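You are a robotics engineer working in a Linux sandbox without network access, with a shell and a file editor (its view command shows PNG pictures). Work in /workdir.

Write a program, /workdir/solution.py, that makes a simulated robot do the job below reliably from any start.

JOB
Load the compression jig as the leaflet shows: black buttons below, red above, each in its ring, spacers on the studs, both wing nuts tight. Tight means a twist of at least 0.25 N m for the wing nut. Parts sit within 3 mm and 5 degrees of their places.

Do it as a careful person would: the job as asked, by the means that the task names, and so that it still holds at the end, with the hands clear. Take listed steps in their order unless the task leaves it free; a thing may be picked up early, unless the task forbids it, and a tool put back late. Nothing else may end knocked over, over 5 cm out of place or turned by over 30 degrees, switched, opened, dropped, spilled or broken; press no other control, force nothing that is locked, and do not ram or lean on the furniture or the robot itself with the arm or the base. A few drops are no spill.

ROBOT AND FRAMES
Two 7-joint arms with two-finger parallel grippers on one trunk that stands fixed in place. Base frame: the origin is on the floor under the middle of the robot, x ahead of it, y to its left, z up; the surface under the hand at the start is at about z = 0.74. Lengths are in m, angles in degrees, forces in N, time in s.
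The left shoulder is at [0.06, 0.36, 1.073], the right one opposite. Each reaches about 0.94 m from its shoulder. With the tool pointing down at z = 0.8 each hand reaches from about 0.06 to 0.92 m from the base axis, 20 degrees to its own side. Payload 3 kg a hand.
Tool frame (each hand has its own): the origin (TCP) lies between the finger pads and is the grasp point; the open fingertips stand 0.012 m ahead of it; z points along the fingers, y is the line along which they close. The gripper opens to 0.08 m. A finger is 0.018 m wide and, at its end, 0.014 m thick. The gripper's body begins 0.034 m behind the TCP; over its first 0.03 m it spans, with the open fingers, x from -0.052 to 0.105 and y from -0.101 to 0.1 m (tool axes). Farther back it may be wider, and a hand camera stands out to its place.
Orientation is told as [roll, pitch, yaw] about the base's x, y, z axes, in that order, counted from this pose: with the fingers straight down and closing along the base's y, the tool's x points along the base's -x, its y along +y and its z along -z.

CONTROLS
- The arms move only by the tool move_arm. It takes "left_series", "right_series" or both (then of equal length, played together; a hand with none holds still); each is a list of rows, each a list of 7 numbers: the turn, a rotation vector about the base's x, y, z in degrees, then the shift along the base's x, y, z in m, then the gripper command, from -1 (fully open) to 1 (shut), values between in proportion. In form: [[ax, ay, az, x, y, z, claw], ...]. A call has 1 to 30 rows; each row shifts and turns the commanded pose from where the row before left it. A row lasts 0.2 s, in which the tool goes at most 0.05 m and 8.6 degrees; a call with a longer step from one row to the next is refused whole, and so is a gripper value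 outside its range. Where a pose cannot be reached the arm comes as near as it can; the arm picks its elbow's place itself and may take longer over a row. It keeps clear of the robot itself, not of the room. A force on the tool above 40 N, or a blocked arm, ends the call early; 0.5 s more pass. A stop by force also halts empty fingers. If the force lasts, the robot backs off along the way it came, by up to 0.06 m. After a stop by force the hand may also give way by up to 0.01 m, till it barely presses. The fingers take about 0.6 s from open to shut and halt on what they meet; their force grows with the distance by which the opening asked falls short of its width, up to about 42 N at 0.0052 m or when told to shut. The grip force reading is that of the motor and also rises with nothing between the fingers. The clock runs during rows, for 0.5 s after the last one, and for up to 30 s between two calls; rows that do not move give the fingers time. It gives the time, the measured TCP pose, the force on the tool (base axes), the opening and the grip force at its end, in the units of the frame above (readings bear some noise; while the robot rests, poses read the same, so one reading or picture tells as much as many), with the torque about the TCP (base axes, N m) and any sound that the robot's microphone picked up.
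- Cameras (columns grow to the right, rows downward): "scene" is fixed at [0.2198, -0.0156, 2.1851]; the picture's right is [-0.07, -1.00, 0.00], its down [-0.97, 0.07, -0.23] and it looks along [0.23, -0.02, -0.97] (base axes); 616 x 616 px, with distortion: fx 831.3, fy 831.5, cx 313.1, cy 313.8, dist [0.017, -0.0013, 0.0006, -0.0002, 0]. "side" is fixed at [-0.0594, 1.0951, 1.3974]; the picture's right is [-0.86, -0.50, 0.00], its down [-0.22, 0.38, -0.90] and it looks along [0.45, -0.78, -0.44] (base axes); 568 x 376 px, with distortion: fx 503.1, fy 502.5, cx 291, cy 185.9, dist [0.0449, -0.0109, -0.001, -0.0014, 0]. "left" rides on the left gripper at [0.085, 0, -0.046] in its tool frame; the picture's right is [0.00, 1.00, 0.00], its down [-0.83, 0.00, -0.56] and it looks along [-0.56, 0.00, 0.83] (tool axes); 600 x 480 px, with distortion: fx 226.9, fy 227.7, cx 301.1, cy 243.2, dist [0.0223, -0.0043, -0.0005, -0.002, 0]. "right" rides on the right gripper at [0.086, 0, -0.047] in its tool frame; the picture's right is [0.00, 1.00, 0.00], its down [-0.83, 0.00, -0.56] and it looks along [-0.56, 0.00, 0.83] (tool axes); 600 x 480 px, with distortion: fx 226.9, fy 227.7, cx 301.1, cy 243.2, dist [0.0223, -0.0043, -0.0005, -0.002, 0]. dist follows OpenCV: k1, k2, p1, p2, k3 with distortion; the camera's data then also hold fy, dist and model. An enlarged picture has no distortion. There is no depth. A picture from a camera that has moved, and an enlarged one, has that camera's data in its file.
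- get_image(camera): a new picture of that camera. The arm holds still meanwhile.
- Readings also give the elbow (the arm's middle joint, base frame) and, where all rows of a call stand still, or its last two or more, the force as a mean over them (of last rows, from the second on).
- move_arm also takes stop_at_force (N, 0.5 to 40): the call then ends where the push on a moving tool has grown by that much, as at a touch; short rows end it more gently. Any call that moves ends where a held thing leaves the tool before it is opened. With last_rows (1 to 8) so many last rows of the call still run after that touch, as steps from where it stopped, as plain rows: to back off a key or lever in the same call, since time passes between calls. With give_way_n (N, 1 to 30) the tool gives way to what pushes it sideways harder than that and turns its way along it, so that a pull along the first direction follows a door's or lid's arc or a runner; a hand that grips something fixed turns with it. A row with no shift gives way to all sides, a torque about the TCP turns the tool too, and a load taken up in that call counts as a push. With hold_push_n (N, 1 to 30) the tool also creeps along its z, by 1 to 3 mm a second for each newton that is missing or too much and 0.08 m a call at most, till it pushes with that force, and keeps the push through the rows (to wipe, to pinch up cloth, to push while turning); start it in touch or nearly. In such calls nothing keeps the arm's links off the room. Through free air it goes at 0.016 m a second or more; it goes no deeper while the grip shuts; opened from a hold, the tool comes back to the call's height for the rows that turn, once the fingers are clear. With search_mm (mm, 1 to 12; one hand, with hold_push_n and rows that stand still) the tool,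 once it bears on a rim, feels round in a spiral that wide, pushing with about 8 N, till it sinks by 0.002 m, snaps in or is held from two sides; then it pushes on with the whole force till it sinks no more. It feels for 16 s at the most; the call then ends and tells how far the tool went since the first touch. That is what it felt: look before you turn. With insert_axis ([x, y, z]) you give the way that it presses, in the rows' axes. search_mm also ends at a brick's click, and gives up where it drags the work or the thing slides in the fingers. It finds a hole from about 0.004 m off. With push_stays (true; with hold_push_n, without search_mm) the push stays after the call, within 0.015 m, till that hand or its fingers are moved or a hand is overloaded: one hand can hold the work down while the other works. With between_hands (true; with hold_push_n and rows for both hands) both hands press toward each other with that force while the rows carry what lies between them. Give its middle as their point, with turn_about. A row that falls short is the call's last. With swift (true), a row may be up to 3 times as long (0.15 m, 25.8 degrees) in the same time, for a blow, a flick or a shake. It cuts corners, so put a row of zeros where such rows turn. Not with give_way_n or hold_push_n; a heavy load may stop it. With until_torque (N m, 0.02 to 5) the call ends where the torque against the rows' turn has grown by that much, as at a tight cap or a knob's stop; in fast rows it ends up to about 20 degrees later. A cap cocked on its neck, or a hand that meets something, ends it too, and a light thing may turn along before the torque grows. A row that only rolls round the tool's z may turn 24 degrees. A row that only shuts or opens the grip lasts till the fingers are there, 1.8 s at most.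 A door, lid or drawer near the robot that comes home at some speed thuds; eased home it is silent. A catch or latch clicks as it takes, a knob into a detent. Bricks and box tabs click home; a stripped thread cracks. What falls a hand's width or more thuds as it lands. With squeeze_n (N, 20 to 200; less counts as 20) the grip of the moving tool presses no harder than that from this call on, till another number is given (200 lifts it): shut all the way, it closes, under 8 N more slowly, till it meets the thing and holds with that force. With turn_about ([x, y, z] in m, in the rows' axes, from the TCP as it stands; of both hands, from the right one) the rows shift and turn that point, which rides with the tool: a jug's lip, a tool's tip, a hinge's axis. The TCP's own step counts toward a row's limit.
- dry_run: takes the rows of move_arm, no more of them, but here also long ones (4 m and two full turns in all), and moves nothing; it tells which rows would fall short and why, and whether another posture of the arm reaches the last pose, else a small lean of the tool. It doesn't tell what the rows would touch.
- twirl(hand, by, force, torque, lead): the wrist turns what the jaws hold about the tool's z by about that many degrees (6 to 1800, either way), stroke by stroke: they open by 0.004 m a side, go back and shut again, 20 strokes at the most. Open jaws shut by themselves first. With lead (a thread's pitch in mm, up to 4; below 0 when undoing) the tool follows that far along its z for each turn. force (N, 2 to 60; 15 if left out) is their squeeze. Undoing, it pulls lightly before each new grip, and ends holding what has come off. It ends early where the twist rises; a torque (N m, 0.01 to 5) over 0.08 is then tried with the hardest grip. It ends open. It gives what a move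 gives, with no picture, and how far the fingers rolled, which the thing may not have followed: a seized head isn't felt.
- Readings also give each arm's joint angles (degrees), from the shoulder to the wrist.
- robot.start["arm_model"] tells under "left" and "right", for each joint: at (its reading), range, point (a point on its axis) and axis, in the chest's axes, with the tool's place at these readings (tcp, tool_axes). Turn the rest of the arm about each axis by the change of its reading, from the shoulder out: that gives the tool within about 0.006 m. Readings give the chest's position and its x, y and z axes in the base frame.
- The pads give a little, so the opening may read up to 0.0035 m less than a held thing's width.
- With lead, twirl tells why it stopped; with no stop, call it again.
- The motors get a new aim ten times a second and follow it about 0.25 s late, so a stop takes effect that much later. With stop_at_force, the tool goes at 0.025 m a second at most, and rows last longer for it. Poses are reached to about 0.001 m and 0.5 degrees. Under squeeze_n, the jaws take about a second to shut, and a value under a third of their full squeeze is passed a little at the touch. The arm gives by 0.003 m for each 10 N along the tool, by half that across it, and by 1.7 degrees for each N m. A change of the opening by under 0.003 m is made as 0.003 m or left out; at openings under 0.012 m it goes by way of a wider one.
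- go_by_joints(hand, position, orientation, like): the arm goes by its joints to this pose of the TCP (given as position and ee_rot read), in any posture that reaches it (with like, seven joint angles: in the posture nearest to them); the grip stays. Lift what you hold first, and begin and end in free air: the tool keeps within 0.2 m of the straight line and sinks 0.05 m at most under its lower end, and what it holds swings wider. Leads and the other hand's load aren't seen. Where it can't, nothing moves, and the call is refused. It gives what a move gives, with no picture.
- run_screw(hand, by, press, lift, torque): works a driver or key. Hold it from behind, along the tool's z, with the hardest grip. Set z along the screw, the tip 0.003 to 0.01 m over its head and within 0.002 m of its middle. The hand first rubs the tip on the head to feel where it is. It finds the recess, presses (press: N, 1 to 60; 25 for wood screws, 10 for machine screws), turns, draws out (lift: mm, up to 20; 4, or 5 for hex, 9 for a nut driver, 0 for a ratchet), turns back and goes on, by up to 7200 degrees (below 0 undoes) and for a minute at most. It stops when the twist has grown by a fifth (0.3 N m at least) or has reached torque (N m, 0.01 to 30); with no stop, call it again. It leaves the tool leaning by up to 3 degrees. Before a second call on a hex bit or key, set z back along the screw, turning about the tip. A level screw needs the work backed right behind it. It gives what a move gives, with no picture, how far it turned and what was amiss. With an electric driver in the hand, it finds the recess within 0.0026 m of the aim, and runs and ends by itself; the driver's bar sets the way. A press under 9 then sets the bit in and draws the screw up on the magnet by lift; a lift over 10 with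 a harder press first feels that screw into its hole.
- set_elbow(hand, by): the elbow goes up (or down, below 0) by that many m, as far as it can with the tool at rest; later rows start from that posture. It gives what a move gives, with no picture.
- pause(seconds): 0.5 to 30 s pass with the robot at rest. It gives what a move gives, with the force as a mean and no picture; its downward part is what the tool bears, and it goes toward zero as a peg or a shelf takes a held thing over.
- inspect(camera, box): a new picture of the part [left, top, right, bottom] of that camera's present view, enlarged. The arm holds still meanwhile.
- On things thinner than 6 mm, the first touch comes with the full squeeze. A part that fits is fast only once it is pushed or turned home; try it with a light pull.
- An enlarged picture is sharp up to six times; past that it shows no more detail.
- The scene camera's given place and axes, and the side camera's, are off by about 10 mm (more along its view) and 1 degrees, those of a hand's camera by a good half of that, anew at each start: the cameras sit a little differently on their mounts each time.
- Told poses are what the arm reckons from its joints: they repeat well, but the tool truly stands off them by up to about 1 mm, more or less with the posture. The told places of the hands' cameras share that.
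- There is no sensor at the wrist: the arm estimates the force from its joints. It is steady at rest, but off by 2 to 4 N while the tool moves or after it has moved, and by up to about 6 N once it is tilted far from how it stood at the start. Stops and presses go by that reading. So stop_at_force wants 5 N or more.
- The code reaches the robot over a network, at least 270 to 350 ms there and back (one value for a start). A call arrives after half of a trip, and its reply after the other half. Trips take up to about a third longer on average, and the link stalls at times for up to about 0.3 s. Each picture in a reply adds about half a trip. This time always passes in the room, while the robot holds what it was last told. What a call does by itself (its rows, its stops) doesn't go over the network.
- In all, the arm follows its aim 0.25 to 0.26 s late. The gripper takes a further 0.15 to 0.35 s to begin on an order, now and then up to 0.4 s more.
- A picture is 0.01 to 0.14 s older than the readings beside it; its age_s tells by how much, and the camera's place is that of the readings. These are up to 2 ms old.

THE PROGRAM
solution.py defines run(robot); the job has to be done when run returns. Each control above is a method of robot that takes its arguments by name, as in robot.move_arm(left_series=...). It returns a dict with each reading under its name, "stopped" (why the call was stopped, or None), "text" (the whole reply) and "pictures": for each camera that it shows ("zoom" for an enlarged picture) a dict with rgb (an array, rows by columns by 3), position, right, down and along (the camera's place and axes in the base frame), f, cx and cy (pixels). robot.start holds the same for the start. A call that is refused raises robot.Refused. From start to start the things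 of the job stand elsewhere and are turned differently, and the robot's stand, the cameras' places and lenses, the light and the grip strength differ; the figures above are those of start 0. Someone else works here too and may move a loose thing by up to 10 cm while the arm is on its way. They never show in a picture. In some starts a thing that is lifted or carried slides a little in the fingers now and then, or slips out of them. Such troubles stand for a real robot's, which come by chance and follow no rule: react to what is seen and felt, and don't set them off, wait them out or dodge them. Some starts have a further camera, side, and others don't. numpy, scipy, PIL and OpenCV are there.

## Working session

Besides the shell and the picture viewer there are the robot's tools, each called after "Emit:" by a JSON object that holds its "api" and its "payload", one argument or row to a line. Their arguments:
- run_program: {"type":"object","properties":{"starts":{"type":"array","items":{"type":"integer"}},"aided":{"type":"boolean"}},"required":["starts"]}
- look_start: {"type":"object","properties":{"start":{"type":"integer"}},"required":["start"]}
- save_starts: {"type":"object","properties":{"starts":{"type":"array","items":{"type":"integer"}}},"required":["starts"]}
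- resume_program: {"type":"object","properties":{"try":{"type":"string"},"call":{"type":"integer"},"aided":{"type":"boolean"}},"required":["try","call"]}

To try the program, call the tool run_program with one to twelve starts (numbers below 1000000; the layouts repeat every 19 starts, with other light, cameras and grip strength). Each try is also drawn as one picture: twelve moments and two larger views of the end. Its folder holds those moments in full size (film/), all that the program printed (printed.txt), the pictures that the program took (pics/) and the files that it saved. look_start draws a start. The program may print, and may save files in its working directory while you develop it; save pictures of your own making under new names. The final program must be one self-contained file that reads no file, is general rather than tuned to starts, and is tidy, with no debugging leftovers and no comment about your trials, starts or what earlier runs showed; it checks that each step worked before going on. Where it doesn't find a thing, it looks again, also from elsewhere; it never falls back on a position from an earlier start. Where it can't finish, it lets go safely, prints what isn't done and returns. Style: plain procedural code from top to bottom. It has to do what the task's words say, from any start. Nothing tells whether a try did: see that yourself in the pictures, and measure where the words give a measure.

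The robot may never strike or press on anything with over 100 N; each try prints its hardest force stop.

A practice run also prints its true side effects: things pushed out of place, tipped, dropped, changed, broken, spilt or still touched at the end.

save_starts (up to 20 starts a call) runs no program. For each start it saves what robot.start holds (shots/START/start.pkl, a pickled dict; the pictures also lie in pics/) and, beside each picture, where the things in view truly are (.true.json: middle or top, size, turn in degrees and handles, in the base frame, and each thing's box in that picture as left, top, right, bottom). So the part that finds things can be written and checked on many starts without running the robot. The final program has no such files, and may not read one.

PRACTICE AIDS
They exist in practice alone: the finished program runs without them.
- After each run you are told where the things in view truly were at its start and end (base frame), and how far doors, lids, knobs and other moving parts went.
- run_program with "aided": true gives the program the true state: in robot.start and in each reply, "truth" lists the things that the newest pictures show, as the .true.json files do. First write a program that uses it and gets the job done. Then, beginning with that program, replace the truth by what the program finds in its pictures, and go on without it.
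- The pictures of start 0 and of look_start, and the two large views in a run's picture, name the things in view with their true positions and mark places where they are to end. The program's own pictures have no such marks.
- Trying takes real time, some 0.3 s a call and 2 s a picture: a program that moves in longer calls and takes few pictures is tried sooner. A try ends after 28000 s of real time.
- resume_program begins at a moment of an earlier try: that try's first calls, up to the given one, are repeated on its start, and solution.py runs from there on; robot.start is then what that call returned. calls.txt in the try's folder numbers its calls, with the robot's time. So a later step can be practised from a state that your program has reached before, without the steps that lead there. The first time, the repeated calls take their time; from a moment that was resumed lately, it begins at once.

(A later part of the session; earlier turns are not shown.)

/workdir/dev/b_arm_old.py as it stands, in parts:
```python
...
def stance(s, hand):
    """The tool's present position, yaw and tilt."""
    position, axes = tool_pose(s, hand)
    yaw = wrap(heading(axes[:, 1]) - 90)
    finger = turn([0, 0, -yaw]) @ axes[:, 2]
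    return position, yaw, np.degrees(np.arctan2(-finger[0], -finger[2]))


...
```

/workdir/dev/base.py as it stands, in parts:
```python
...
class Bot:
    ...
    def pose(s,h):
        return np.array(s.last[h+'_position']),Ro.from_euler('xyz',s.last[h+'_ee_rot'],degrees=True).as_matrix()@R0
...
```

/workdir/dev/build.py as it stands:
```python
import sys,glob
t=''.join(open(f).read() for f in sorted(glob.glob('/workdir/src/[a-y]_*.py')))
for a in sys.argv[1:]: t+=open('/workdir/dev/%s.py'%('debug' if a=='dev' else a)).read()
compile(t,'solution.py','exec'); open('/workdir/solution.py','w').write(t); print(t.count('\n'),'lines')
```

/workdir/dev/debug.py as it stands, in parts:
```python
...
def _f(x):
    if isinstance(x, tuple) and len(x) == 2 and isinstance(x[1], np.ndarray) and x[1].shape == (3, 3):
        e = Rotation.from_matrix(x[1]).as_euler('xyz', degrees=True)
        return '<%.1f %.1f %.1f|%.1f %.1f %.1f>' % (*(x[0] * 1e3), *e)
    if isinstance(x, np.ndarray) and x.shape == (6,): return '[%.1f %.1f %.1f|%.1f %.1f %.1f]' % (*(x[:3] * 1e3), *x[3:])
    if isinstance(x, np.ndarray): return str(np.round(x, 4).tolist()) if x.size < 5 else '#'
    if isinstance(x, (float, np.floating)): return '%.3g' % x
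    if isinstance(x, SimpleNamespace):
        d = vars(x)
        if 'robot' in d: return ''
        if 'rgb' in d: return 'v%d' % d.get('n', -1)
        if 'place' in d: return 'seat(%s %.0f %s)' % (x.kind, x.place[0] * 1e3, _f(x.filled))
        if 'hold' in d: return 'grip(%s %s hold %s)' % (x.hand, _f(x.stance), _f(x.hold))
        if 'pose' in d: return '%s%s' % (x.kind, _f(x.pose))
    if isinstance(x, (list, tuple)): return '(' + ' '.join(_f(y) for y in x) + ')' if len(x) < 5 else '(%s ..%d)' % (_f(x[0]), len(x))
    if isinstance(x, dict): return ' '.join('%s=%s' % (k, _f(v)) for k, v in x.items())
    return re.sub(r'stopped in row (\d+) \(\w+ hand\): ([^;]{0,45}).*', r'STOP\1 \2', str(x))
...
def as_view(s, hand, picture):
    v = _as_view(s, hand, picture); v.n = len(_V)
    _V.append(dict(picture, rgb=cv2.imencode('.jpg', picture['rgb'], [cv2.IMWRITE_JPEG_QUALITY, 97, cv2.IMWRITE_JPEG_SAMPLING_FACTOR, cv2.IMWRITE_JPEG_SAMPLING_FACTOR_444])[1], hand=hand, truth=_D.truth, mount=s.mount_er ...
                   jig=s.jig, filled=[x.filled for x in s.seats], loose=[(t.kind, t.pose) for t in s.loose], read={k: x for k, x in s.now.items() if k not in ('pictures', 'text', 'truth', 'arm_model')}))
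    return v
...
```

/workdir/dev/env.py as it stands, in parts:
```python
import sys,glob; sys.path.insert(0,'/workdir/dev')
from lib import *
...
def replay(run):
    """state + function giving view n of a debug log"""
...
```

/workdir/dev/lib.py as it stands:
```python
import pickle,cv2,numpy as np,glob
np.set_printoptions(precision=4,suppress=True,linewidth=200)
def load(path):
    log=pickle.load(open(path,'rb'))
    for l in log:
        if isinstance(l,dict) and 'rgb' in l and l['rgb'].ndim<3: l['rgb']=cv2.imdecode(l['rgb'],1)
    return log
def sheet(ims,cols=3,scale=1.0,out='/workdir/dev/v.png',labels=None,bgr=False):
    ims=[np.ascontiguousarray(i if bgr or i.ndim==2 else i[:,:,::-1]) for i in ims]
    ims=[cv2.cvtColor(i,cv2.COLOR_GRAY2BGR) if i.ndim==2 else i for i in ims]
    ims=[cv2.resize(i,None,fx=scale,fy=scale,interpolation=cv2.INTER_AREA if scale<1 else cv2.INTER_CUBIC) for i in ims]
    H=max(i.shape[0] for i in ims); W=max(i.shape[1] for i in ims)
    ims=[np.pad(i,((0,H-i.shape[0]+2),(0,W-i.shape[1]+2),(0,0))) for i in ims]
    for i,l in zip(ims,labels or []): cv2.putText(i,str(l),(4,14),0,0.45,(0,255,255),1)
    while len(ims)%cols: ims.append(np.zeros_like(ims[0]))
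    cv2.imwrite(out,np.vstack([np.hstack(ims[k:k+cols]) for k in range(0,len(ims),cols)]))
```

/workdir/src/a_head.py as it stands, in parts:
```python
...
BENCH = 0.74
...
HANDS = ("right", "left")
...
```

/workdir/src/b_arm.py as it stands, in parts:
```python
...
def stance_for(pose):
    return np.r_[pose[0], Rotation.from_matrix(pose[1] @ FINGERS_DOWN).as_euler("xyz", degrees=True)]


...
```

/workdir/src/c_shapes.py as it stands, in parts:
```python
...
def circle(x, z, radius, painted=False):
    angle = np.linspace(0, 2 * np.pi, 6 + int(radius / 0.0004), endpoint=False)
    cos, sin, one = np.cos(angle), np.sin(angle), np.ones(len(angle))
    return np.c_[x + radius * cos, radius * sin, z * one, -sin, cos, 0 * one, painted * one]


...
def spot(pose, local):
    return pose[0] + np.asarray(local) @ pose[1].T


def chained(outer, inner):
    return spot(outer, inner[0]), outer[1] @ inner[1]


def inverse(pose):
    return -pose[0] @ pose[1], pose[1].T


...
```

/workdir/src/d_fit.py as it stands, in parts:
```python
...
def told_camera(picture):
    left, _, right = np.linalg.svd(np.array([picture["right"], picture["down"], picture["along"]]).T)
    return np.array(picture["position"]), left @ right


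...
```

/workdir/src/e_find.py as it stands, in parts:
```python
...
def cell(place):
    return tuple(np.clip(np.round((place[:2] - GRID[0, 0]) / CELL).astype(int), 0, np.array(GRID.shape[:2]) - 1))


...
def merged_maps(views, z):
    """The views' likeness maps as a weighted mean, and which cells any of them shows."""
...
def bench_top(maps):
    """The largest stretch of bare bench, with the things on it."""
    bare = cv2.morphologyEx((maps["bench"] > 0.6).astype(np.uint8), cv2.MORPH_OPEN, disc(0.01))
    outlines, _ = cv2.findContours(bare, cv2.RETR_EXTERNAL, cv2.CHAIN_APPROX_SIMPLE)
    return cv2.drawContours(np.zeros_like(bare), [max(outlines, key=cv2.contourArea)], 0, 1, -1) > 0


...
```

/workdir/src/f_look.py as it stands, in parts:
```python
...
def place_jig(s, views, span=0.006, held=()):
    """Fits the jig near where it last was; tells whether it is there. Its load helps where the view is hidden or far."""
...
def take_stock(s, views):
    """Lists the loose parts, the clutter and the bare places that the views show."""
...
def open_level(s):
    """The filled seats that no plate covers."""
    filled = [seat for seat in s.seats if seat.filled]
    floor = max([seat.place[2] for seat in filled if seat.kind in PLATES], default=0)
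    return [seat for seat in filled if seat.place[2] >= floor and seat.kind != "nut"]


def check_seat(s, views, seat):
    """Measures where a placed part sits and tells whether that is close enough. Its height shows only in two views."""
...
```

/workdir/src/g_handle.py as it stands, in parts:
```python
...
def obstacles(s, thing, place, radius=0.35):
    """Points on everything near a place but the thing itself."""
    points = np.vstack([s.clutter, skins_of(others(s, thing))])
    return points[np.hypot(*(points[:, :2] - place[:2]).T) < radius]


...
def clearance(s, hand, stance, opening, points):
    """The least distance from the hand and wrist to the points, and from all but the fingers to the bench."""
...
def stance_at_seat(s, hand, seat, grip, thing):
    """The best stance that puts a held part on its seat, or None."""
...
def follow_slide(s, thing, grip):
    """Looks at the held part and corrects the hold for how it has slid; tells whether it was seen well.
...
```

```bash
cd /workdir && python3 dev/build.py && cmp solution.py dev/final_057.py && f=runs/059_start158/log.txt && grep -nE "^ *(bring|unload|crept_buttons|-> crept|tighten|-> gauge|EVAL|ODDSTOP|survey|put_down )|check_seat.*False|button_offset|-> carry_to_seat None" $f | sed -E 's/\(\(<.*\)\) ->/->/' | cut -c1-190 | head -120
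```

```text
1680 lines
83:bring  spacer<466.0 54.0 740.0|0.0 0.0 0.0> seat(spacer -66 None)  @32
127:bring  spacer<726.0 54.0 740.0|0.0 0.0 0.0> seat(spacer 66 None)  @48
171:bring  black<634.0 -166.0 740.0|0.0 0.0 0.0> seat(black 0 None)  @62
189:bring  black<633.3 -166.5 740.0|0.0 0.0 -0.0> seat(black 0 None)  @69
198:    survey   @73
235:bring  black<636.0 -246.0 740.0|0.0 0.0 0.0> seat(black 0 None)  @86
288:bring  black<356.0 -198.0 740.0|0.0 0.0 0.0> seat(black -35 None)  @102
345:bring  black<626.0 -354.0 740.0|0.0 0.0 0.0> seat(black 35 None)  @118
406:bring  middle<553.3 172.8 754.0|0.0 -0.0 89.4> seat(middle 0 None)  @134
450:bring  spacer<760.0 216.0 740.0|0.0 0.0 0.0> seat(spacer -66 None)  @150
495:bring  spacer<436.0 262.0 740.0|0.0 0.0 0.0> seat(spacer 66 None)  @165
551:bring  red<482.0 -262.0 740.0|0.0 0.0 0.0> seat(red 0 None)  @183
608:bring  red<444.0 -352.0 740.0|0.0 0.0 0.0> seat(red -35 None)  @199
670:bring  red<578.0 -392.0 740.0|0.0 0.0 0.0> seat(red 35 None)  @216
735:bring  top<633.3 171.8 754.0|-0.0 -0.0 89.4> seat(top 0 None)  @232
777:bring  nut<586.0 -248.0 740.0|0.0 0.0 0.0> seat(nut -66 None)  @248
912:bring  nut<576.0 -326.0 740.0|0.0 0.0 0.0> seat(nut 66 None)  @321
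1081:tighten   @417
1090:  -> gauge_nuts (0.00187 0.00212)
1264:crept_buttons   @530
1281:  button_offset  seat(black 0 <-0.5 -0.2 18.0|-0.0 -0.0 -0.0>) -> 0.00103
1282:  button_offset  seat(black -35 <-35.7 0.1 18.0|-0.0 0.0 -0.0>) -> 0.0005
1283:  button_offset  seat(black 35 <34.3 -0.6 18.0|-0.0 -0.0 -0.0>) -> 0.00276
1284:  button_offset  seat(red 0 <-0.7 -0.8 38.5|-0.0 0.0 -0.0>) -> 0.00437
1285:  button_offset  seat(red -35 <-36.4 -0.4 38.5|-0.0 0.0 -0.0>) -> 0.00237
1286:  button_offset  seat(red 35 <34.3 0.0 38.5|-0.0 -0.0 -0.0>) -> 0.00388
1287:-> crept_buttons (seat(black 35 <34.3 -0.6 18.0|-0.0 -0.0 -0.0>) seat(red 0 <-0.7 -0.8 38.5|-0.0 0.0 -0.0>) seat(red 35 <34.3 0.0 38.5|-0.0 -0.0 -0.0>))
1288:unload  seat(black 35 <34.3 -0.6 18.0|-0.0 -0.0 -0.0>)  @546
1289:  survey   @546
1723:  bring  nut<543.8 7.5 806.6|0.1 -0.0 -160.3> seat(nut 66 None)  @835
1738:    put_down  nut<542.5 8.0 806.6|-0.0 -0.0 -160.0> seat(nut 66 None) grip(right [542.5 8.0 820.6|0.0 0.0 20.0] hold <0.0 -0.0 14.0|180.0 0.0 0.0>)  @840
1746:  bring  nut<559.3 -124.7 806.4|0.0 0.1 158.4> seat(nut -66 None)  @844
1762:    put_down  nut<560.0 -125.4 806.3|-0.0 0.0 158.5> seat(nut -66 None) grip(right [560.0 -125.4 820.3|-0.0 0.0 158.5] hold <0.0 0.0 14.0|-180.0 -0.0 180.0>)  @850
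1770:  bring  top<551.8 -58.4 791.3|0.1 -0.0 96.5> seat(top 0 None)  @854
1785:    put_down  top<551.6 -58.5 791.3|-0.0 0.0 96.2> seat(top 0 None) grip(right [551.6 -58.5 800.3|-0.0 0.0 96.2] hold <0.0 -0.0 9.0|-180.0 -0.0 -180.0>)  @859
1793:  bring  red<547.6 -24.5 778.5|-0.0 -0.0 96.7> seat(red 35 None)  @863
1808:    put_down  red<548.7 -27.3 778.5|-0.0 -0.0 96.7> seat(red 35 None) grip(right [548.7 -27.3 792.5|-0.0 0.0 81.7] hold <-0.0 0.0 14.0|-180.0 0.0 -180.0>)  @868
1816:  bring  red<556.2 -94.7 778.5|-0.0 0.0 96.7> seat(red -35 None)  @872
1831:    put_down  red<556.1 -95.3 778.6|-0.0 -0.0 96.7> seat(red -35 None) grip(right [556.1 -95.3 792.6|-0.0 0.0 66.7] hold <-0.0 0.0 14.0|180.0 0.0 -180.0>)  @877
1839:  bring  red<552.5 -59.2 778.5|-0.0 0.0 96.7> seat(red 0 None)  @881
1854:    put_down  red<553.7 -62.3 778.5|-0.0 -0.0 96.7> seat(red 0 None) grip(right [553.7 -62.3 792.5|-0.0 0.0 81.7] hold <-0.0 0.0 14.0|180.0 0.0 180.0>)  @886
1862:  bring  spacer<543.7 7.9 778.5|-0.0 -0.0 96.7> seat(spacer 66 None)  @890
1877:    put_down  spacer<543.8 7.5 778.5|0.0 -0.0 96.7> seat(spacer 66 None) grip(right [543.8 7.5 792.5|0.0 0.0 81.7] hold <-0.0 0.0 14.0|-180.0 0.0 -180.0>)  @895
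1885:  bring  spacer<559.8 -124.7 778.5|-0.0 0.0 96.7> seat(spacer -66 None)  @899
1900:    put_down  spacer<559.2 -124.5 778.5|-0.0 -0.0 96.7> seat(spacer -66 None) grip(right [559.2 -124.5 792.5|0.0 0.0 66.7] hold <-0.0 0.0 14.0|180.0 0.0 -180.0>)  @904
1908:  bring  middle<551.1 -57.6 770.7|0.0 -0.1 97.4> seat(middle 0 None)  @908
1923:    put_down  middle<551.4 -58.6 770.7|-0.0 0.0 97.0> seat(middle 0 None) grip(right [551.4 -58.6 779.7|-0.0 0.0 97.0] hold <0.0 0.0 9.0|180.0 -0.0 180.0>)  @913
1954:  -> check_seat False seat(black 35 <34.7 -2.4 18.0|-0.0 -0.0 -0.0>)
1977:  -> check_seat False seat(black 35 <34.7 -2.5 17.8|-0.4 -0.3 0.0>)
1979:bring  black<550.1 -23.7 757.8|-0.4 -0.3 96.6> seat(black 35 None)  @923
1994:  put_down  black<549.5 -24.0 757.8|-0.0 -0.0 96.6> seat(black 35 None) grip(right [549.5 -24.0 771.8|-0.0 0.0 81.6] hold <-0.0 0.0 14.0|180.0 0.0 180.0>)  @928
2002:bring  black<660.0 40.1 740.0|0.0 0.0 78.7> seat(black 35 None)  @932
2063:bring  middle<420.0 -240.0 740.0|0.0 0.0 143.4> seat(middle 0 None)  @948
2103:bring  spacer<520.0 -220.0 740.0|0.0 0.0 62.0> seat(spacer -66 None)  @962
2147:bring  spacer<440.1 39.9 740.0|0.0 0.0 111.4> seat(spacer 66 None)  @976
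2195:bring  red<660.0 -80.0 740.0|0.0 0.0 50.0> seat(red 0 None)  @990
2252:bring  red<659.9 -140.0 740.0|0.0 0.0 45.1> seat(red -35 None)  @1006
2312:bring  red<659.9 -20.0 740.0|0.0 0.0 74.5> seat(red 35 None)  @1021
2377:bring  top<400.1 -100.2 740.0|0.0 0.0 122.3> seat(top 0 None)  @1037
2417:bring  nut<620.0 -220.1 740.0|0.0 0.0 139.1> seat(nut -66 None)  @1051
2548:bring  nut<440.0 -20.0 740.0|0.0 0.0 -153.2> seat(nut 66 None)  @1122
2710:tighten   @1213
2719:  -> gauge_nuts (0.00168 0.00195)
2874:crept_buttons   @1314
2891:  button_offset  seat(black 0 <-0.3 -0.8 18.0|-0.0 -0.0 -0.0>) -> 0.00103
2892:  button_offset  seat(black -35 <-35.5 -0.2 18.0|-0.0 0.0 -0.0>) -> 0.000559
2893:  button_offset  seat(black 35 <34.8 -0.5 18.0|-0.0 -0.0 0.0>) -> 0.00075
2894:  button_offset  seat(red 0 <-0.1 0.3 38.5|-0.0 -0.0 -0.0>) -> 0.000791
2895:  button_offset  seat(red -35 <-36.3 0.0 38.5|-0.0 0.0 -0.0>) -> 0.00127
2896:  button_offset  seat(red 35 <35.1 0.7 38.5|-0.0 -0.0 -0.0>) -> 0.00112
2897:-> crept_buttons ()
2900:EVAL worst 1.6: 1.0 0.4 0.8 0.0 0.8 1.5 n-0.5 n-0.5
```

```bash
cd /workdir && f=runs/059_start158/log.txt && grep -E "fit \(v[0-9 v]+\) jig" $f | awk '{for(i=1;i<=NF;i++) if($i ~ /^0\.[0-9]+\)$/){q=$i; sub(/\)/,"",q); printf "%s%s ", $2,q}} END{print ""}' | fold -w 220
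```

```text
(v2)0.786 (v2)0.563 (v3)0.876 (v4)0.886 (v4)0.519 (v4)0.392 (v5)0.504 (v5)0.727 (v6)0.484 (v6)0.818 (v6)0.449 (v7)0.577 (v7)0.791 (v12)0.826 (v13)0.802 (v14)0.795 (v15)0.827 (v40.848 (v18)0.827 (v19)0.761 (v22)0.897 (v23
)0.749 (v290.839 (v35)0.8 (v36)0.574 (v37)0.758 (v40)0.718 (v41)0.679 (v42)0.739 (v45)0.778 (v46)0.794 (v47)0.743 (v50)0.691 (v51)0.712 (v54)0.7 (v55)0.635 (v58)0.691 (v59)0.643 (v62)0.679 (v63)0.741 (v64)0.625 (v67)0.79
3 (v68)0.657 (v69)0.716 (v72)0.722 (v73)0.789 (v74)0.644 (v78)0.794 (v79)0.597 (v82)0.782 (v83)0.701 (v84)0.816 (v85)0.807 (v86)0.839 (v87)0.82 (v88)0.822 (v89)0.811 (v90)0.787 (v93)0.813 (v94)0.768 (v95)0.602 (v96)0.953
 (v97)0.545 (v98)0.85 (v99)0.715 (v100)0.937 (v101)0.797 (v102)0.917 (v103)0.795 (v104)0.717 (v105)0.84 (v106)0.713 (v107)0.614 (v108)0.873 (v109)0.768 (v110)0.673 (v111)0.844 (v114)0.742 (v115)0.661 (v116)0.792 (v117)0.
669 (v118)0.608 (v119)0.738 (v120)0.729 (v121)0.681 (v122)0.738 (v123)0.705 (v124)0.592 (v125)0.742 (v126)0.637 (v127)0.48 (v128)0.767 (v129)0.584 (v130)0.736 (v131)0.689 (v132)0.686 (v133)0.756 (v134)0.774 (v1370.747 (v
141)0.85 (v142)0.687 (v143)0.64 (v144)0.733 (v145)0.761 (v146)0.773 (v147)0.852 (v148)0.757 (v149)0.777 (v150)0.614 (v151)0.926 (v152)0.619 (v153)0.901 (v154)0.754 (v155)0.76 (v156)0.838 (v157)0.912 (v158)0.882 (v159)0.9
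53 (v160)0.791 (v161)0.953 (v162)0.818 (v163)0.953 (v164)0.806 (v165)0.943 (v166)0.807 (v167)0.953 (v168)0.781 (v169)0.953 (v170)0.795 (v171)0.943 (v172)0.819 (v173)0.953 (v183)0.728 (v1840.715 (v189)0.784 (v190)0.838 (v
191)0.721 (v194)0.754 (v195)0.705 (v198)0.775 (v199)0.675 (v202)0.771 (v203)0.631 (v206)0.705 (v207)0.863 (v208)0.707 (v211)0.702 (v212)0.69 (v213)0.689 (v216)0.77 (v217)0.848 (v218)0.633 (v221)0.833 (v222)0.782 (v225)0.
672 (v226)0.677 (v227)0.789 (v228)0.795 (v229)0.804 (v230)0.803 (v231)0.774 (v232)0.801 (v233)0.782 (v236)0.816 (v237)0.751 (v238)0.878 (v239)0.79 (v240)0.92 (v241)0.794 (v242)0.87 (v243)0.812 (v244)0.889 (v245)0.794 (v2
46)0.896 (v247)0.785 (v248)0.846 (v249)0.804 (v250)0.818 (v251)0.811 (v252)0.703 (v255)0.893 (v256)0.726 (v257)0.7 (v258)0.837 (v259)0.652 (v260)0.75 (v261)0.642 (v262)0.559 (v263)0.614 (v264)0.7 (v265)0.624 (v266)0.649 
(v267)0.542 (v268)0.725 (v269)0.76 (v270)0.685 (v271)0.739 (v272)0.763 
```

```bash
cd /workdir && cat runs/058_start158/pics/291_zoom.json | tr -d ' \n' | cut -c1-700; echo; sed -n 670,734p runs/059_start158/log.txt | cut -c1-210 | grep -vE "^ *move" | head -50
```

```text
{"position":[0.5585,-0.1071,0.9028],"right":[-0.9755,-0.2201,-0.0041],"down":[-0.1842,0.8058,0.5627],"along":[-0.1206,0.5497,-0.8266],"f":363.5,"cx":291.7,"cy":106.9,"age_s":0.037}

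bring  red<578.0 -392.0 740.0|0.0 0.0 0.0> seat(red 35 None)  @216
  approach  red<578.0 -392.0 740.0|0.0 0.0 0.0> seat(red 35 None)  @216
    best_grip  red<578.0 -392.0 740.0|0.0 0.0 0.0> seat(red 35 None) (right left) -> grip(right [578.0 -392.0 754.0|0.0 0.0 60.0] hold <0.0 0.0 14.0|180.0 0.0 180.0>)
    examine  right red<578.0 -392.0 740.0|0.0 0.0 0.0>  @217
      fit (v70) red -> (<576.5 -391.7 740.0|0.0 -0.0 -0.0> 0.925) vs truth [-0.5  0.3  0.3] tilt 0 yaw 180.0
      colour_agrees v70 red -> True
    -> examine True
    best_grip  red<576.5 -391.7 740.0|0.0 -0.0 -0.0> seat(red 35 None) (right left) -> grip(right [576.5 -391.7 754.0|-0.0 0.0 60.0] hold <-0.0 0.0 14.0|-180.0 0.0 -180.0>)
  -> approach grip(right [576.5 -391.7 754.0|-0.0 0.0 60.0] hold <-0.0 0.0 14.0|-180.0 0.0 -180.0>)
  pick_up  red<576.5 -391.7 740.0|0.0 -0.0 -0.0> grip(right [576.5 -391.7 754.0|-0.0 0.0 60.0] hold <-0.0 0.0 14.0|-180.0 0.0 -180.0>)  @218
    set_jaws  right 0 -> 0.0264 at [576.4 -392.2 754.0|-0.1 -0.1 60.0] w26.4 F[-1.3, 1.7, 1.6] M0.16
  -> pick_up True
  seat_part  red<576.5 -391.7 740.0|0.0 -0.0 -0.0> seat(red 35 None) grip(right [576.5 -391.7 754.0|-0.0 0.0 60.0] hold <-0.0 0.0 14.0|-180.0 0.0 -180.0>)  @221
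    carry_to_seat  red<576.5 -391.7 740.0|0.0 -0.0 -0.0> seat(red 35 None) grip(right [576.5 -391.7 754.0|-0.0 0.0 60.0] hold <-0.0 0.0 14.0|-180.0 0.0 -180.0>)  @221
      follow_slide  red<576.5 -391.7 740.0|0.0 -0.0 -0.0> grip(right [576.5 -391.7 754.0|-0.0 0.0 60.0] hold <-0.0 0.0 14.0|-180.0 0.0 -180.0>)  @222
        fit (v71) red -> (<539.2 -24.2 842.5|-0.1 -0.1 103.4> 0.726) vs truth [-0.8 -0.2  0.7] tilt 0 yaw -136.0
        fit (v71) red -> (<539.4 -24.2 843.0|-0.1 3.8 103.3> 0.552) vs truth [-0.7  0.2  1.2] tilt 0 yaw -136.0
      -> follow_slide True hold <-0.0 0.2 12.5|180.0 0.0 -180.0> TRUE [-0.  -0.7  7. ] tilt 0
      fit (v72) jig -> (<547.6 -58.3 740.0|-0.0 -0.0 103.3> 0.722) vs truth [ 0.6 -0.3  0.5] tilt 0 yaw -77.0
    -> carry_to_seat [539.7 -24.2 792.0|0.0 0.0 103.3]
    lower_onto_seat  seat(red 35 None) grip(right [576.5 -391.7 754.0|-0.0 0.0 60.0] hold <-0.0 0.2 12.5|180.0 0.0 -180.0>) [539.7 -24.2 792.0|0.0 0.0 103.3]  @224
    -> lower_onto_seat True
    centre_button  seat(red 35 None) right  @226
      fit (v73) red -> (<539.4 -22.7 778.5|0.0 -0.0 103.3> 0.588) vs truth [-0.6  1.3 -0.3] tilt 0 yaw -136.0
      fit (v73) jig -> (<547.2 -58.1 740.1|-0.0 -0.0 103.5> 0.789) vs truth [ 0.2 -0.1  0.6] tilt 0 yaw -77.0
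    -> centre_button None
    set_jaws  right 0.038 -> 0.0383 at [539.6 -25.0 792.1|-0.1 0.1 103.4] w38.3 F[-0.2, 0.5, 4.0] M0.13
  -> seat_part True
-> bring None
check_stack   @230
  fit (v74) jig -> (<547.5 -58.2 740.1|-0.0 -0.0 103.1> 0.644) vs truth [ 0.5 -0.2  0.6] tilt 0 yaw -77.0
  check_seat  (v74) seat(middle 0 <1.2 0.3 30.9|0.0 -0.1 0.6>)  @232
    fit (v74) middle -> (<547.0 -57.3 770.7|0.0 -0.1 103.8> 0.965) vs truth [-0.  -0.3  0.7] tilt 0 yaw -76.0
    colour_agrees v74 middle -> True
  -> check_seat True seat(middle 0 <1.0 0.3 30.7|0.0 -0.1 0.7>)
  check_seat  (v74) seat(spacer -66 <-66.4 -0.4 38.5|-0.0 0.0 0.0>)  @232
    fit (v74) spacer -> (<563.1 -122.9 778.5|-0.0 0.0 103.1> 0.829) vs truth [0.1 0.1 0.2] tilt 0 yaw -4.0
    colour_agrees v74 spacer -> True
  -> check_seat True seat(spacer -66 <-66.6 -0.4 38.5|-0.0 0.0 0.0>)
  check_seat  (v74) seat(spacer 66 <67.1 -0.3 38.5|-0.0 -0.0 0.0>)  @232
    fit (v74) spacer -> (<532.3 7.0 778.5|-0.0 -0.0 103.1> 0.831) vs truth [0.3 0.  0.2] tilt 0 yaw 25.0
    colour_agrees v74 spacer -> True
  -> check_seat True seat(spacer 66 <66.9 0.1 38.5|-0.0 -0.0 -0.0>)
  check_seat  (v74) seat(red 0 <-0.5 -0.8 38.5|-0.0 -0.0 -0.0>)  @232
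    fit (v74) red -> (<548.5 -58.6 778.5|-0.0 0.0 103.1> 0.914) vs truth [ 0.5  0.4 -0.2] tilt 0 yaw -53.0
    colour_agrees v74 red -> True
  -> check_seat True seat(red 0 <-0.7 -0.8 38.5|-0.0 0.0 -0.0>)
  check_seat  (v74) seat(red -35 <-36.2 -0.3 38.5|-0.0 0.0 -0.0>)  @232
    fit (v74) red -> (<556.2 -93.5 778.5|-0.0 0.0 103.1> 0.925) vs truth [ 0.2  0.5 -0.2] tilt 0 yaw -16.0
    colour_agrees v74 red -> True
```

```bash
cd /workdir && cat > dev/t_158.py <<'E'
import sys; sys.path.insert(0,'/workdir/dev')
from env import *
import json
s,L,view=replay('059_start158')
v=view(71); s.clutter=np.zeros((0,3)); seat=s.seats[10]; print(seat)
thing=next(t for t in s.loose if t.kind=='red')
F=lambda p:'<%.1f %.1f %.1f|%.1f %.1f %.1f>'%(*(p[0]*1e3),*Rotation.from_matrix(p[1]).as_euler('xyz',degrees=True))
def pic(n):
    d=json.load(open(f'/workdir/runs/058_start158/pics/{n}_zoom.json')); d['rgb']=cv2.imread(f'/workdir/runs/058_start158/pics/{n}_zoom.png')[...,::-1].copy(); return d
_fit=fit
def fit(*a,**k):
    r=_fit(*a,**k); print('   fit',F(r[0]),'%.2f'%r[1]); return r
import env; env.fit=fit
jig0=s.jig
for n,hand in ((259,'right'),(291,'right'),(303,'right'),(316,'right'),(329,'right'),(342,'right')):
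    p=pic(n); tool=chained(told_camera(p),inverse(s.told_mount[hand])); s.stance[hand]=stance_for(tool); s.now=dict(s.now,right_width=0.0264); s.jig=jig0
    grip=SimpleNamespace(hand=hand,hold=(np.array([0,0,0.014]),np.diag([-1.,1,-1])),width=0.029,by_wings=False)
    env.snap=lambda *a,**k: as_view(s,hand,p)
    print(n,np.round(s.stance[hand],3))
    ok=follow_slide(s,thing,grip); print('  ',ok,'hold',F(grip.hold))
    held=[('red',chained(tool,grip.hold))]
    print('  ',place_jig(s,[as_view(s,hand,pic(n+1))],held=held),F(s.jig), stance_at_seat(s,hand,seat,grip,thing))
E
python3 dev/t_158.py
```

```text
namespace(kind='red', place=array([0.035 , 0.    , 0.0385]), filled=None, run_down=False)
259 [  0.539  -0.023   0.855  -0.037   0.067 102.726]
   fit <539.6 -23.0 842.7|-0.0 0.1 102.7> 0.64
   fit <539.3 -23.1 842.1|-0.0 5.9 102.7> 0.39
   True hold <0.0 -0.1 12.3|-180.0 0.0 180.0>
   fit <547.4 -57.8 740.0|-0.0 0.0 102.9> 0.67
   True <547.4 -57.8 740.0|0.0 0.0 102.9> [ 0.5396 -0.0237  0.792  -0.0069  0.0086 87.862 ]
291 [  0.54   -0.023   0.854  -0.345   0.058 102.769]
   fit <539.7 -23.1 842.1|-0.3 0.1 102.8> 0.66
   fit <539.8 -23.1 842.3|-0.3 4.1 102.7> 0.37
   True hold <0.0 0.2 12.3|180.0 0.0 -180.0>
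   fit <547.5 -57.6 740.0|-0.0 0.0 102.8> 0.68
   True <547.5 -57.6 740.0|0.0 0.0 102.8> [  0.5399  -0.0234   0.792    0.0029   0.0068 102.8125]
303 [  0.54   -0.023   0.855  -0.227   0.132 102.75 ]
   fit <539.8 -23.0 842.3|-0.2 0.1 102.8> 0.79
   fit <539.9 -23.0 842.8|-0.2 3.6 102.7> 0.47
   True hold <0.0 0.2 12.6|180.0 0.0 -180.0>
   fit <547.6 -57.5 740.0|-0.0 0.0 102.9> 0.70
   True <547.6 -57.5 740.0|0.0 0.0 102.9> [  0.54    -0.0233   0.792    0.0019   0.0183 102.8505]
316 [  0.54   -0.023   0.854  -0.321   0.084 102.659]
   fit <539.6 -22.9 841.8|-0.3 0.1 102.7> 0.73
   fit <539.6 -22.9 842.2|-0.3 3.8 102.6> 0.48
   True hold <0.0 0.1 12.4|180.0 0.0 -180.0>
   fit <547.6 -57.6 740.0|-0.0 0.0 102.8> 0.70
   True <547.6 -57.6 740.0|0.0 0.0 102.8> [  0.54    -0.0235   0.792    0.0013   0.0124 102.8265]
329 [  0.539  -0.023   0.855  -0.26    0.216 103.108]
   fit <539.3 -23.1 842.5|-0.3 0.2 103.1> 0.65
   fit <539.8 -23.0 842.6|-0.3 -2.3 103.1> 0.66
   True hold <0.0 0.2 12.1|180.0 0.0 -180.0>
   fit <547.6 -57.9 740.0|-0.0 0.0 103.2> 0.66
   True <547.6 -57.9 740.0|0.0 0.0 103.2> [  0.5398  -0.0237   0.792    0.0016   0.0113 103.2251]
342 [  0.539  -0.023   0.855  -0.521 -10.086 102.84 ]
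   fit <538.5 -20.6 838.8|-0.5 -10.1 102.8> 0.44
   fit <538.3 -20.8 839.6|-0.5 -4.1 102.8> 0.70
   True hold <0.0 0.2 15.5|180.0 -6.0 180.0>
   fit <547.4 -58.1 740.0|-0.0 0.0 103.2> 0.65
   True <547.4 -58.1 740.0|0.0 0.0 103.2> [  0.5401  -0.0255   0.7939   0.0033  -5.9814 103.169 ]
```

```bash
cd /workdir && ls runs/058_start158/pics | grep -E "(left|right).png" | tr '\n' ' '; cat > dev/t_158b.py <<'E'
import sys; sys.path.insert(0,'/workdir/dev')
from env import *
import json, env
s,L,view=replay('059_start158')
v=view(66); print([x.kind for x in s.seats if x.filled])
def pic(n):
    d=json.load(open(f'/workdir/runs/058_start158/pics/{n}.json')); d['rgb']=cv2.imread(f'/workdir/runs/058_start158/pics/{n}.png')[...,::-1].copy(); return d
s.mount_error={h:[l['mount'] for l in L if l['hand']==h][-1] for h in HANDS}
views=[]
for n in '221_right 223_right 226_right 229_left 231_left 233_left'.split():
    h=n.split('_')[1]; s.now=dict(s.now,right_width=0.08,left_width=0.08); p=pic(n)
    if 'dist' not in p: print('nodist',n)
    views.append(as_view(s,h,p))
s.dropped={'red'}
take_stock(s,views)
print([(t.kind,np.round(t.pose[0],3)) for t in s.loose])
c=s.clutter; seat=s.seats[10]; g=spot(s.jig,seat.place); near=c[np.hypot(*(c-g)[:,:2].T)<0.14]; print(len(near)); print(np.round(near[near[:,2]>0.77][:40],3))
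maps,shown=merged_maps(views,BENCH+0.008); top=bench_top(maps)
im=np.dstack([maps['bench']*255,top*160,maps['top']*255]).astype('u1')
for p in c[c[:,2]<0.75]: cv2.circle(im,cell(p)[::-1],1,(0,0,255),-1)
cv2.imwrite('/workdir/dev/o_158b.png',np.hstack([im,cv2.resize(np.clip(views[2].rgb,0,255).astype('u1')[...,::-1],(640,im.shape[0]))]))
clutter=s.clutter; view(71); s.clutter=clutter; thing=next(t for t in s.loose if t.kind=='red')
for z in (0.014,0.013,0.0123):
    grip=SimpleNamespace(hand='right',hold=(np.array([0,0,z]),np.diag([-1.,1,-1])),width=0.029,by_wings=False)
    st=stance_at_seat(s,'right',seat,grip,thing); print(z,st, st is not None and clearance(s,'right',st,0.038,obstacles(s,thing,g,0.14)))
E
python3 dev/t_158b.py
```

```text
000_left.png 000_right.png 004_right.png 006_right.png 009_right.png 013_left.png 015_left.png 018_left.png 221_right.png 223_right.png 226_right.png 229_left.png 231_left.png 233_left.png ['spacer', 'spacer', 'black', 'black', 'black', 'middle', 'spacer', 'spacer', 'red']
[('top', array([0.633, 0.172, 0.754])), ('red', array([ 0.578, -0.392,  0.74 ])), ('red', array([ 0.436, -0.278,  0.74 ])), ('nut', array([ 0.578, -0.324,  0.74 ])), ('nut', array([ 0.586, -0.242,  0.74 ]))]
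0
[]
0.014 [  0.5394  -0.0243   0.7925   0.       0.     103.3224] 0.001550920826803425
0.013 [  0.5394  -0.0243   0.792    0.       0.     103.3224] 0.0010509208268034802
0.0123 [  0.5394  -0.0243   0.792    0.       0.     103.3224] 0.0010509208268034802
```

View /workdir/dev/o_158b.png

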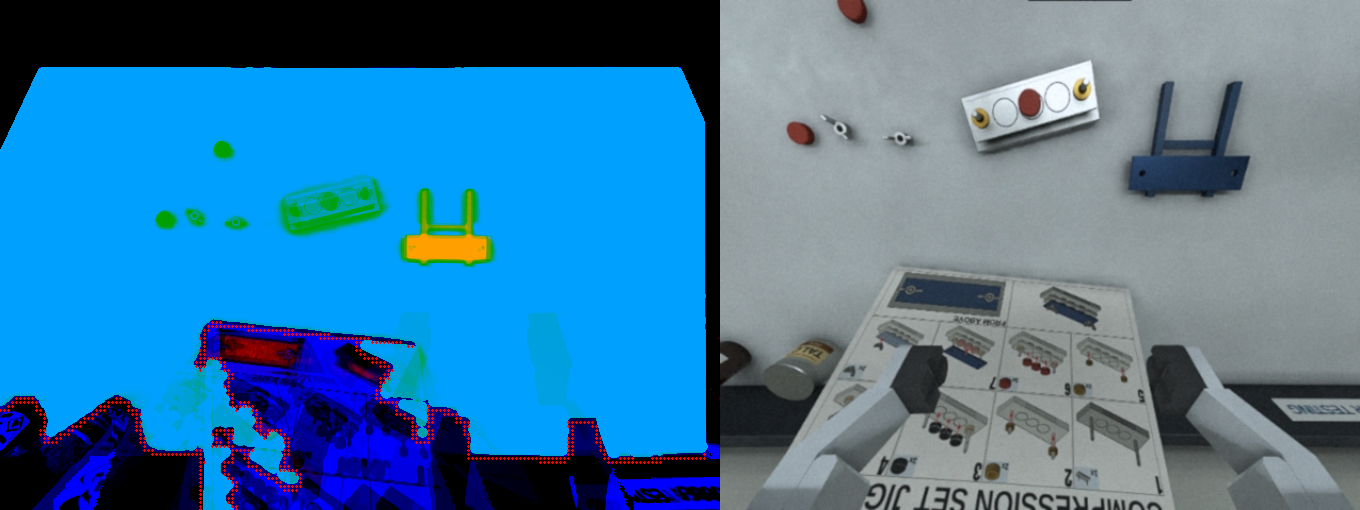

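```bash
cd /workdir && cat > dev/t_158c.py <<'E'
import sys; sys.path.insert(0,'/workdir/dev')
from env import *
import json, env
s,L,view=replay('059_start158')
v=view(74); s.clutter=np.zeros((0,3)); seat=s.seats[10]
F=lambda p:'<%.1f %.1f %.1f|%.1f %.1f %.1f>'%(*(p[0]*1e3),*Rotation.from_matrix(p[1]).as_euler('xyz',degrees=True))
def pic(n):
    d=json.load(open(f'/workdir/runs/058_start158/pics/{n}_zoom.json')); d['rgb']=cv2.imread(f'/workdir/runs/058_start158/pics/{n}_zoom.png')[...,::-1].copy(); return d
views=[as_view(s,'right',pic(n)) for n in (271,273)]
print(place_jig(s,views),F(s.jig))
for x in open_level(s): print(x.kind,check_seat(s,views,x),F(x.filled))
seat.filled=None
for z in (0.014,0.0123):
    grip=SimpleNamespace(hand='right',hold=(np.array([0,0,z]),np.diag([-1.,1,-1])),width=0.029,by_wings=False)
    print(z,stance_at_seat(s,'right',seat,grip,None))
E
python3 dev/t_158c.py; sed -n 1081,1264p runs/059_start158/log.txt | grep -E "spin|fit.*nut" | sed -E 's/fit \(v[0-9]+\) nut -> \(<[^>]*>//' | cut -c1-170 | paste - - | cut -c1-230
```

```text
True <548.0 -56.9 740.0|0.0 0.0 103.6>
middle True <0.5 0.6 31.1|-0.2 -0.1 0.0>
spacer True <-67.1 1.3 38.3|0.1 0.3 0.0>
spacer True <66.5 -0.1 38.6|-0.2 -0.5 0.0>
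red False <-0.8 1.6 38.8|-0.7 0.1 -0.0>
red True <-35.5 1.4 38.6|-0.7 0.4 -0.0>
red False <33.0 1.2 38.8|-0.6 -0.2 0.0>
0.014 [  0.5397  -0.0229   0.7925   0.       0.     103.6429]
0.0123 None
     0.867) vs truth [-0.7 -0.5  0.3] tilt 0 yaw 133.0	     0.846) vs truth [-0.1  0.3 -0.1] tilt 0 yaw 150.0
     0.355) vs truth [ 1.9 -0.6  2.8] tilt 0 yaw 150.0	     0.784) vs truth [-0.1  0.6  0.4] tilt 0 yaw 150.0
    spin  right [0.5318, 0.0076, 0.8154] 180 20 -> False at [532.1 7.0 815.0|0.0 0.2 -52.6] w15.8 F[1.0, -3.1, 4.1] M0.04	     0.82) vs truth [-0.1  0.2 -0.1] tilt 0 yaw 133.0
    spin  right [0.5619, -0.1228, 0.8149] 179 20 -> False at [561.7 -124.1 814.4|0.1 0.0 -70.2] w15.8 F[-2.9, -6.7, 1.3] M0.18	     0.321) vs truth [ 1.9 -1.5  1.9] tilt 0 yaw -30.0
     0.81) vs truth [-0.1  1.  -0.4] tilt 0 yaw -30.0	    spin  right [0.5318, 0.0079, 0.8146] 180 20 -> False at [532.5 6.3 814.1|0.1 0.1 -52.5] w15.8 F[0.8, -3.4, 0.8] M0.08
     0.822) vs truth [-0.5  0.2  0.3] tilt 0 yaw -47.0	    spin  right [0.5615, -0.1228, 0.8145] 179 20 -> False at [561.1 -123.8 814.0|0.1 0.1 -69.7] w15.8 F[-3.8, -3.0, 2.9] M0.03
     0.407) vs truth [ 1.1  0.  -0.8] tilt 0 yaw 150.0	     0.782) vs truth [-0.8  0.9 -0.2] tilt 0 yaw 150.0
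    spin  right [0.5311, 0.0078, 0.8145] 180 20 -> False at [531.6 6.3 814.3|0.0 0.1 -52.8] w15.8 F[1.9, -3.1, 1.0] M-0.16	     0.781) vs truth [ 0.3  0.5 -0.1] tilt 0 yaw 134.0
    spin  right [0.5613, -0.1225, 0.8145] 178 10 -> False at [561.4 -124.4 813.8|0.0 0.2 -68.5] w15.8 F[-1.7, -3.1, 1.0] M-0.01	     0.381) vs truth [1.4 0.1 2.2] tilt 0 yaw -30.0
     0.712) vs truth [-1.3  3.1 -3. ] tilt 0 yaw -30.0	    spin  right [0.5298, 0.0103, 0.8145] 104 10 -> False at [533.7 8.5 814.1|-0.1 -0.3 22.7] w15.8 F[8.2, -2.7, 0.7] M0.04
     0.775) vs truth [-0.1  0.4  0.1] tilt 0 yaw -45.0	    spin  right [0.5609, -0.1226, 0.8145] 70 10 -> False at [561.5 -122.7 814.3|-0.1 -0.2 42.0] w15.8 F[0.4, 0.2, 2.4] M0.27
     0.812) vs truth [-0.9  0.9 -0.1] tilt 0 yaw -135.0	    spin  right [0.5301, 0.0079, 0.8145] 70 10 -> False at [530.3 7.5 814.7|0.0 -0.2 132.6] w16.2 F[-0.4, -0.3, 0.2] M0.29
     0.373) vs truth [2.3 3.  2. ] tilt 0 yaw -114.0	     0.825) vs truth [-0.1  0.4 -0.1] tilt 0 yaw -114.0
    spin  right [0.5608, -0.1225, 0.8145] 71.9 10 -> False at [559.2 -123.8 814.3|-0.3 0.1 -28.6] w16.8 F[2.0, -2.4, -4.0] M0.24	     0.656) vs truth [ 1.   2.2 -1.7] tilt 0 yaw 158.0
    spin  right [0.5321, 0.0091, 0.8145] 77.6 10 -> True at [533.2 9.1 814.1|-0.3 -0.1 71.2] w16.5 F[2.4, 0.9, 0.6] M0.12	     0.881) vs truth [-0.2  0.9 -0.9] tilt 0 yaw -176.0
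    spin  right [0.5568, -0.1221, 0.8145] 72.2 10 -> True at [554.5 -122.6 814.4|0.2 -0.2 143.4] w16.5 F[0.4, 7.6, -2.4] M0.26	
```

```bash
cd /workdir && grep -n "def stance_at_seat" -A 60 src/g_handle.py && cat dev/t_158c.py && cat dev/ed.py
```

```text
63:def stance_at_seat(s, hand, seat, grip, thing):
64-    """The best stance that puts a held part on its seat, or None."""
65-    goal, best = chained(s.jig, upright(*seat.place)), (np.inf, None)
66-    if grip.by_wings:
67-        return None
68-    points = obstacles(s, thing, goal[0], 0.14)
69-    for pose in turned_about(goal, (0, 180) if seat.kind in PLATES else range(0, 360, 15)):
70-        stance = stance_for(chained(pose, inverse(grip.hold)))
71-        floor = max(seat.place[2] + finger_drop(tool_pose(stance)[1]) + 0.0015, STUD_TOP - 0.0305 if seat.kind == "spacer" else 0)
72-        stance[2] = stance[2] if seat.kind in PLATES else max(stance[2], BENCH + floor)
73-        if np.abs(stance[3:5]).max() > (6 if seat.kind == "nut" else 22):
74-            return None
75-        if reachable(s, hand, stance) and reachable(s, hand, at_height(stance, TRAVEL_Z)):
76-            gap, wrist = clearance(s, hand, stance, grip.width + 0.009, points), wrist_turn(s, hand, stance)
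77-            along = abs(wrap(stance[5] - heading(s.jig[1][:, 0]), 180))
78-            cost = crowding(gap) + (abs(wrist - 100) / 30 if seat.kind == "nut" else abs(wrist) / 200 + along / 200)
79-            if gap > 0.001 and cost < best[0]:
80-                best = cost, stance
81-    return best[1]
82-
83-
84-def times_blocked(s, stance):
85-    """How often the way down to a stance like this one was blocked."""
86-    return sum((np.abs(wrap(stance - other)) < [0.003, 0.003, 0.003, 3, 3, 20]).all() for other in s.blocked)
87-
88-
89-def best_grip(s, thing, seat, hands):
90-    """The cheapest grip that is free of obstacles; one that reaches the seat too comes first."""
91-    points, options = obstacles(s, thing, thing.pose[0]), []
92-    for grip in grips(thing.kind, thing.pose):
93-        for hand in hands:
94-            if reachable(s, hand, grip.stance) and reachable(s, hand, grip.stance + np.r_[0.03 * UP, 0, 0, 0]):
95-                cost = (grip.cost + abs(wrist_turn(s, hand, grip.stance)) / 200 + abs(apart(grip.stance, s.shoulder[hand]) - 0.5)
96-                        + 0.2 * (hand != s.hand) + s.rng.uniform(0, 0.5) * max(thing.tries - 2, 0) + 5 * times_blocked(s, grip.stance))
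97-                options.append((cost, SimpleNamespace(**vars(grip), hand=hand)))
98-    best, reaches = (np.inf, None), {}
99-    for cost, grip in sorted(options, key=lambda option: option[0]):
100-        if cost >= best[0]:
101-            break
102-        gap = clearance(s, grip.hand, grip.stance, grip.width + 0.012, points)
103-        if gap > 0.001:
104-            key = grip.hand, grip.by_wings, round(grip.hold[1][0, 2], 1), round(grip.hold[1][1, 2], 1)
105-            if key not in reaches:
106-                reaches[key] = stance_at_seat(s, grip.hand, seat, grip, thing) is not None
107-            cost += crowding(gap) + (0 if reaches[key] else 6 + least_lean(thing.kind, grip)[0] / 4)
108-            if cost < best[0]:
109-                best = cost, grip
110-    return best[1]
111-
112-
113-def least_lean(kind, grip):
114-    """How nearly upright a held part can be put down, and the tilt of the tool for that."""
115-    options = []
116-    for tilt in range(-20, 53 if kind == "nut" else 41, 2):
117-        angle = lean(chained(tool_pose(np.r_[0, 0, 0, 0, tilt, 0]), grip.hold))
118-        options.append((angle if kind in ("nut", *PLATES) else min(angle, 180 - angle), tilt))
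119-    return min(options)
120-
121-
122-def stance_at_bare_place(s, grip, thing, seat):
123-    """A stance that puts a held part down on the bare bench, where a hand that reaches its seat can take it."""
import sys; sys.path.insert(0,'/workdir/dev')
from env import *
import json, env
s,L,view=replay('059_start158')
v=view(74); s.clutter=np.zeros((0,3)); seat=s.seats[10]
F=lambda p:'<%.1f %.1f %.1f|%.1f %.1f %.1f>'%(*(p[0]*1e3),*Rotation.from_matrix(p[1]).as_euler('xyz',degrees=True))
def pic(n):
    d=json.load(open(f'/workdir/runs/058_start158/pics/{n}_zoom.json')); d['rgb']=cv2.imread(f'/workdir/runs/058_start158/pics/{n}_zoom.png')[...,::-1].copy(); return d
views=[as_view(s,'right',pic(n)) for n in (271,273)]
print(place_jig(s,views),F(s.jig))
for x in open_level(s): print(x.kind,check_seat(s,views,x),F(x.filled))
seat.filled=None
for z in (0.014,0.0123):
    grip=SimpleNamespace(hand='right',hold=(np.array([0,0,z]),np.diag([-1.,1,-1])),width=0.029,by_wings=False)
    print(z,stance_at_seat(s,'right',seat,grip,None))
def sub(p,a,b,n=1):
    p=p if p[0]=='/' else '/workdir/'+(p if '.' in p else 'src/'+p+'.py'); t=open(p).read(); assert a in t,(p,a); open(p,'w').write(t.replace(a,b) if n==0 else t.replace(a,b,n))
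def between(p,a,b,new):
    p=p if p[0]=='/' else '/workdir/'+(p if '.' in p else 'src/'+p+'.py'); t=open(p).read(); i=t.index(a); j=t.index(b,i) if b else len(t); open(p,'w').write(t[:i]+new+t[j:])
```

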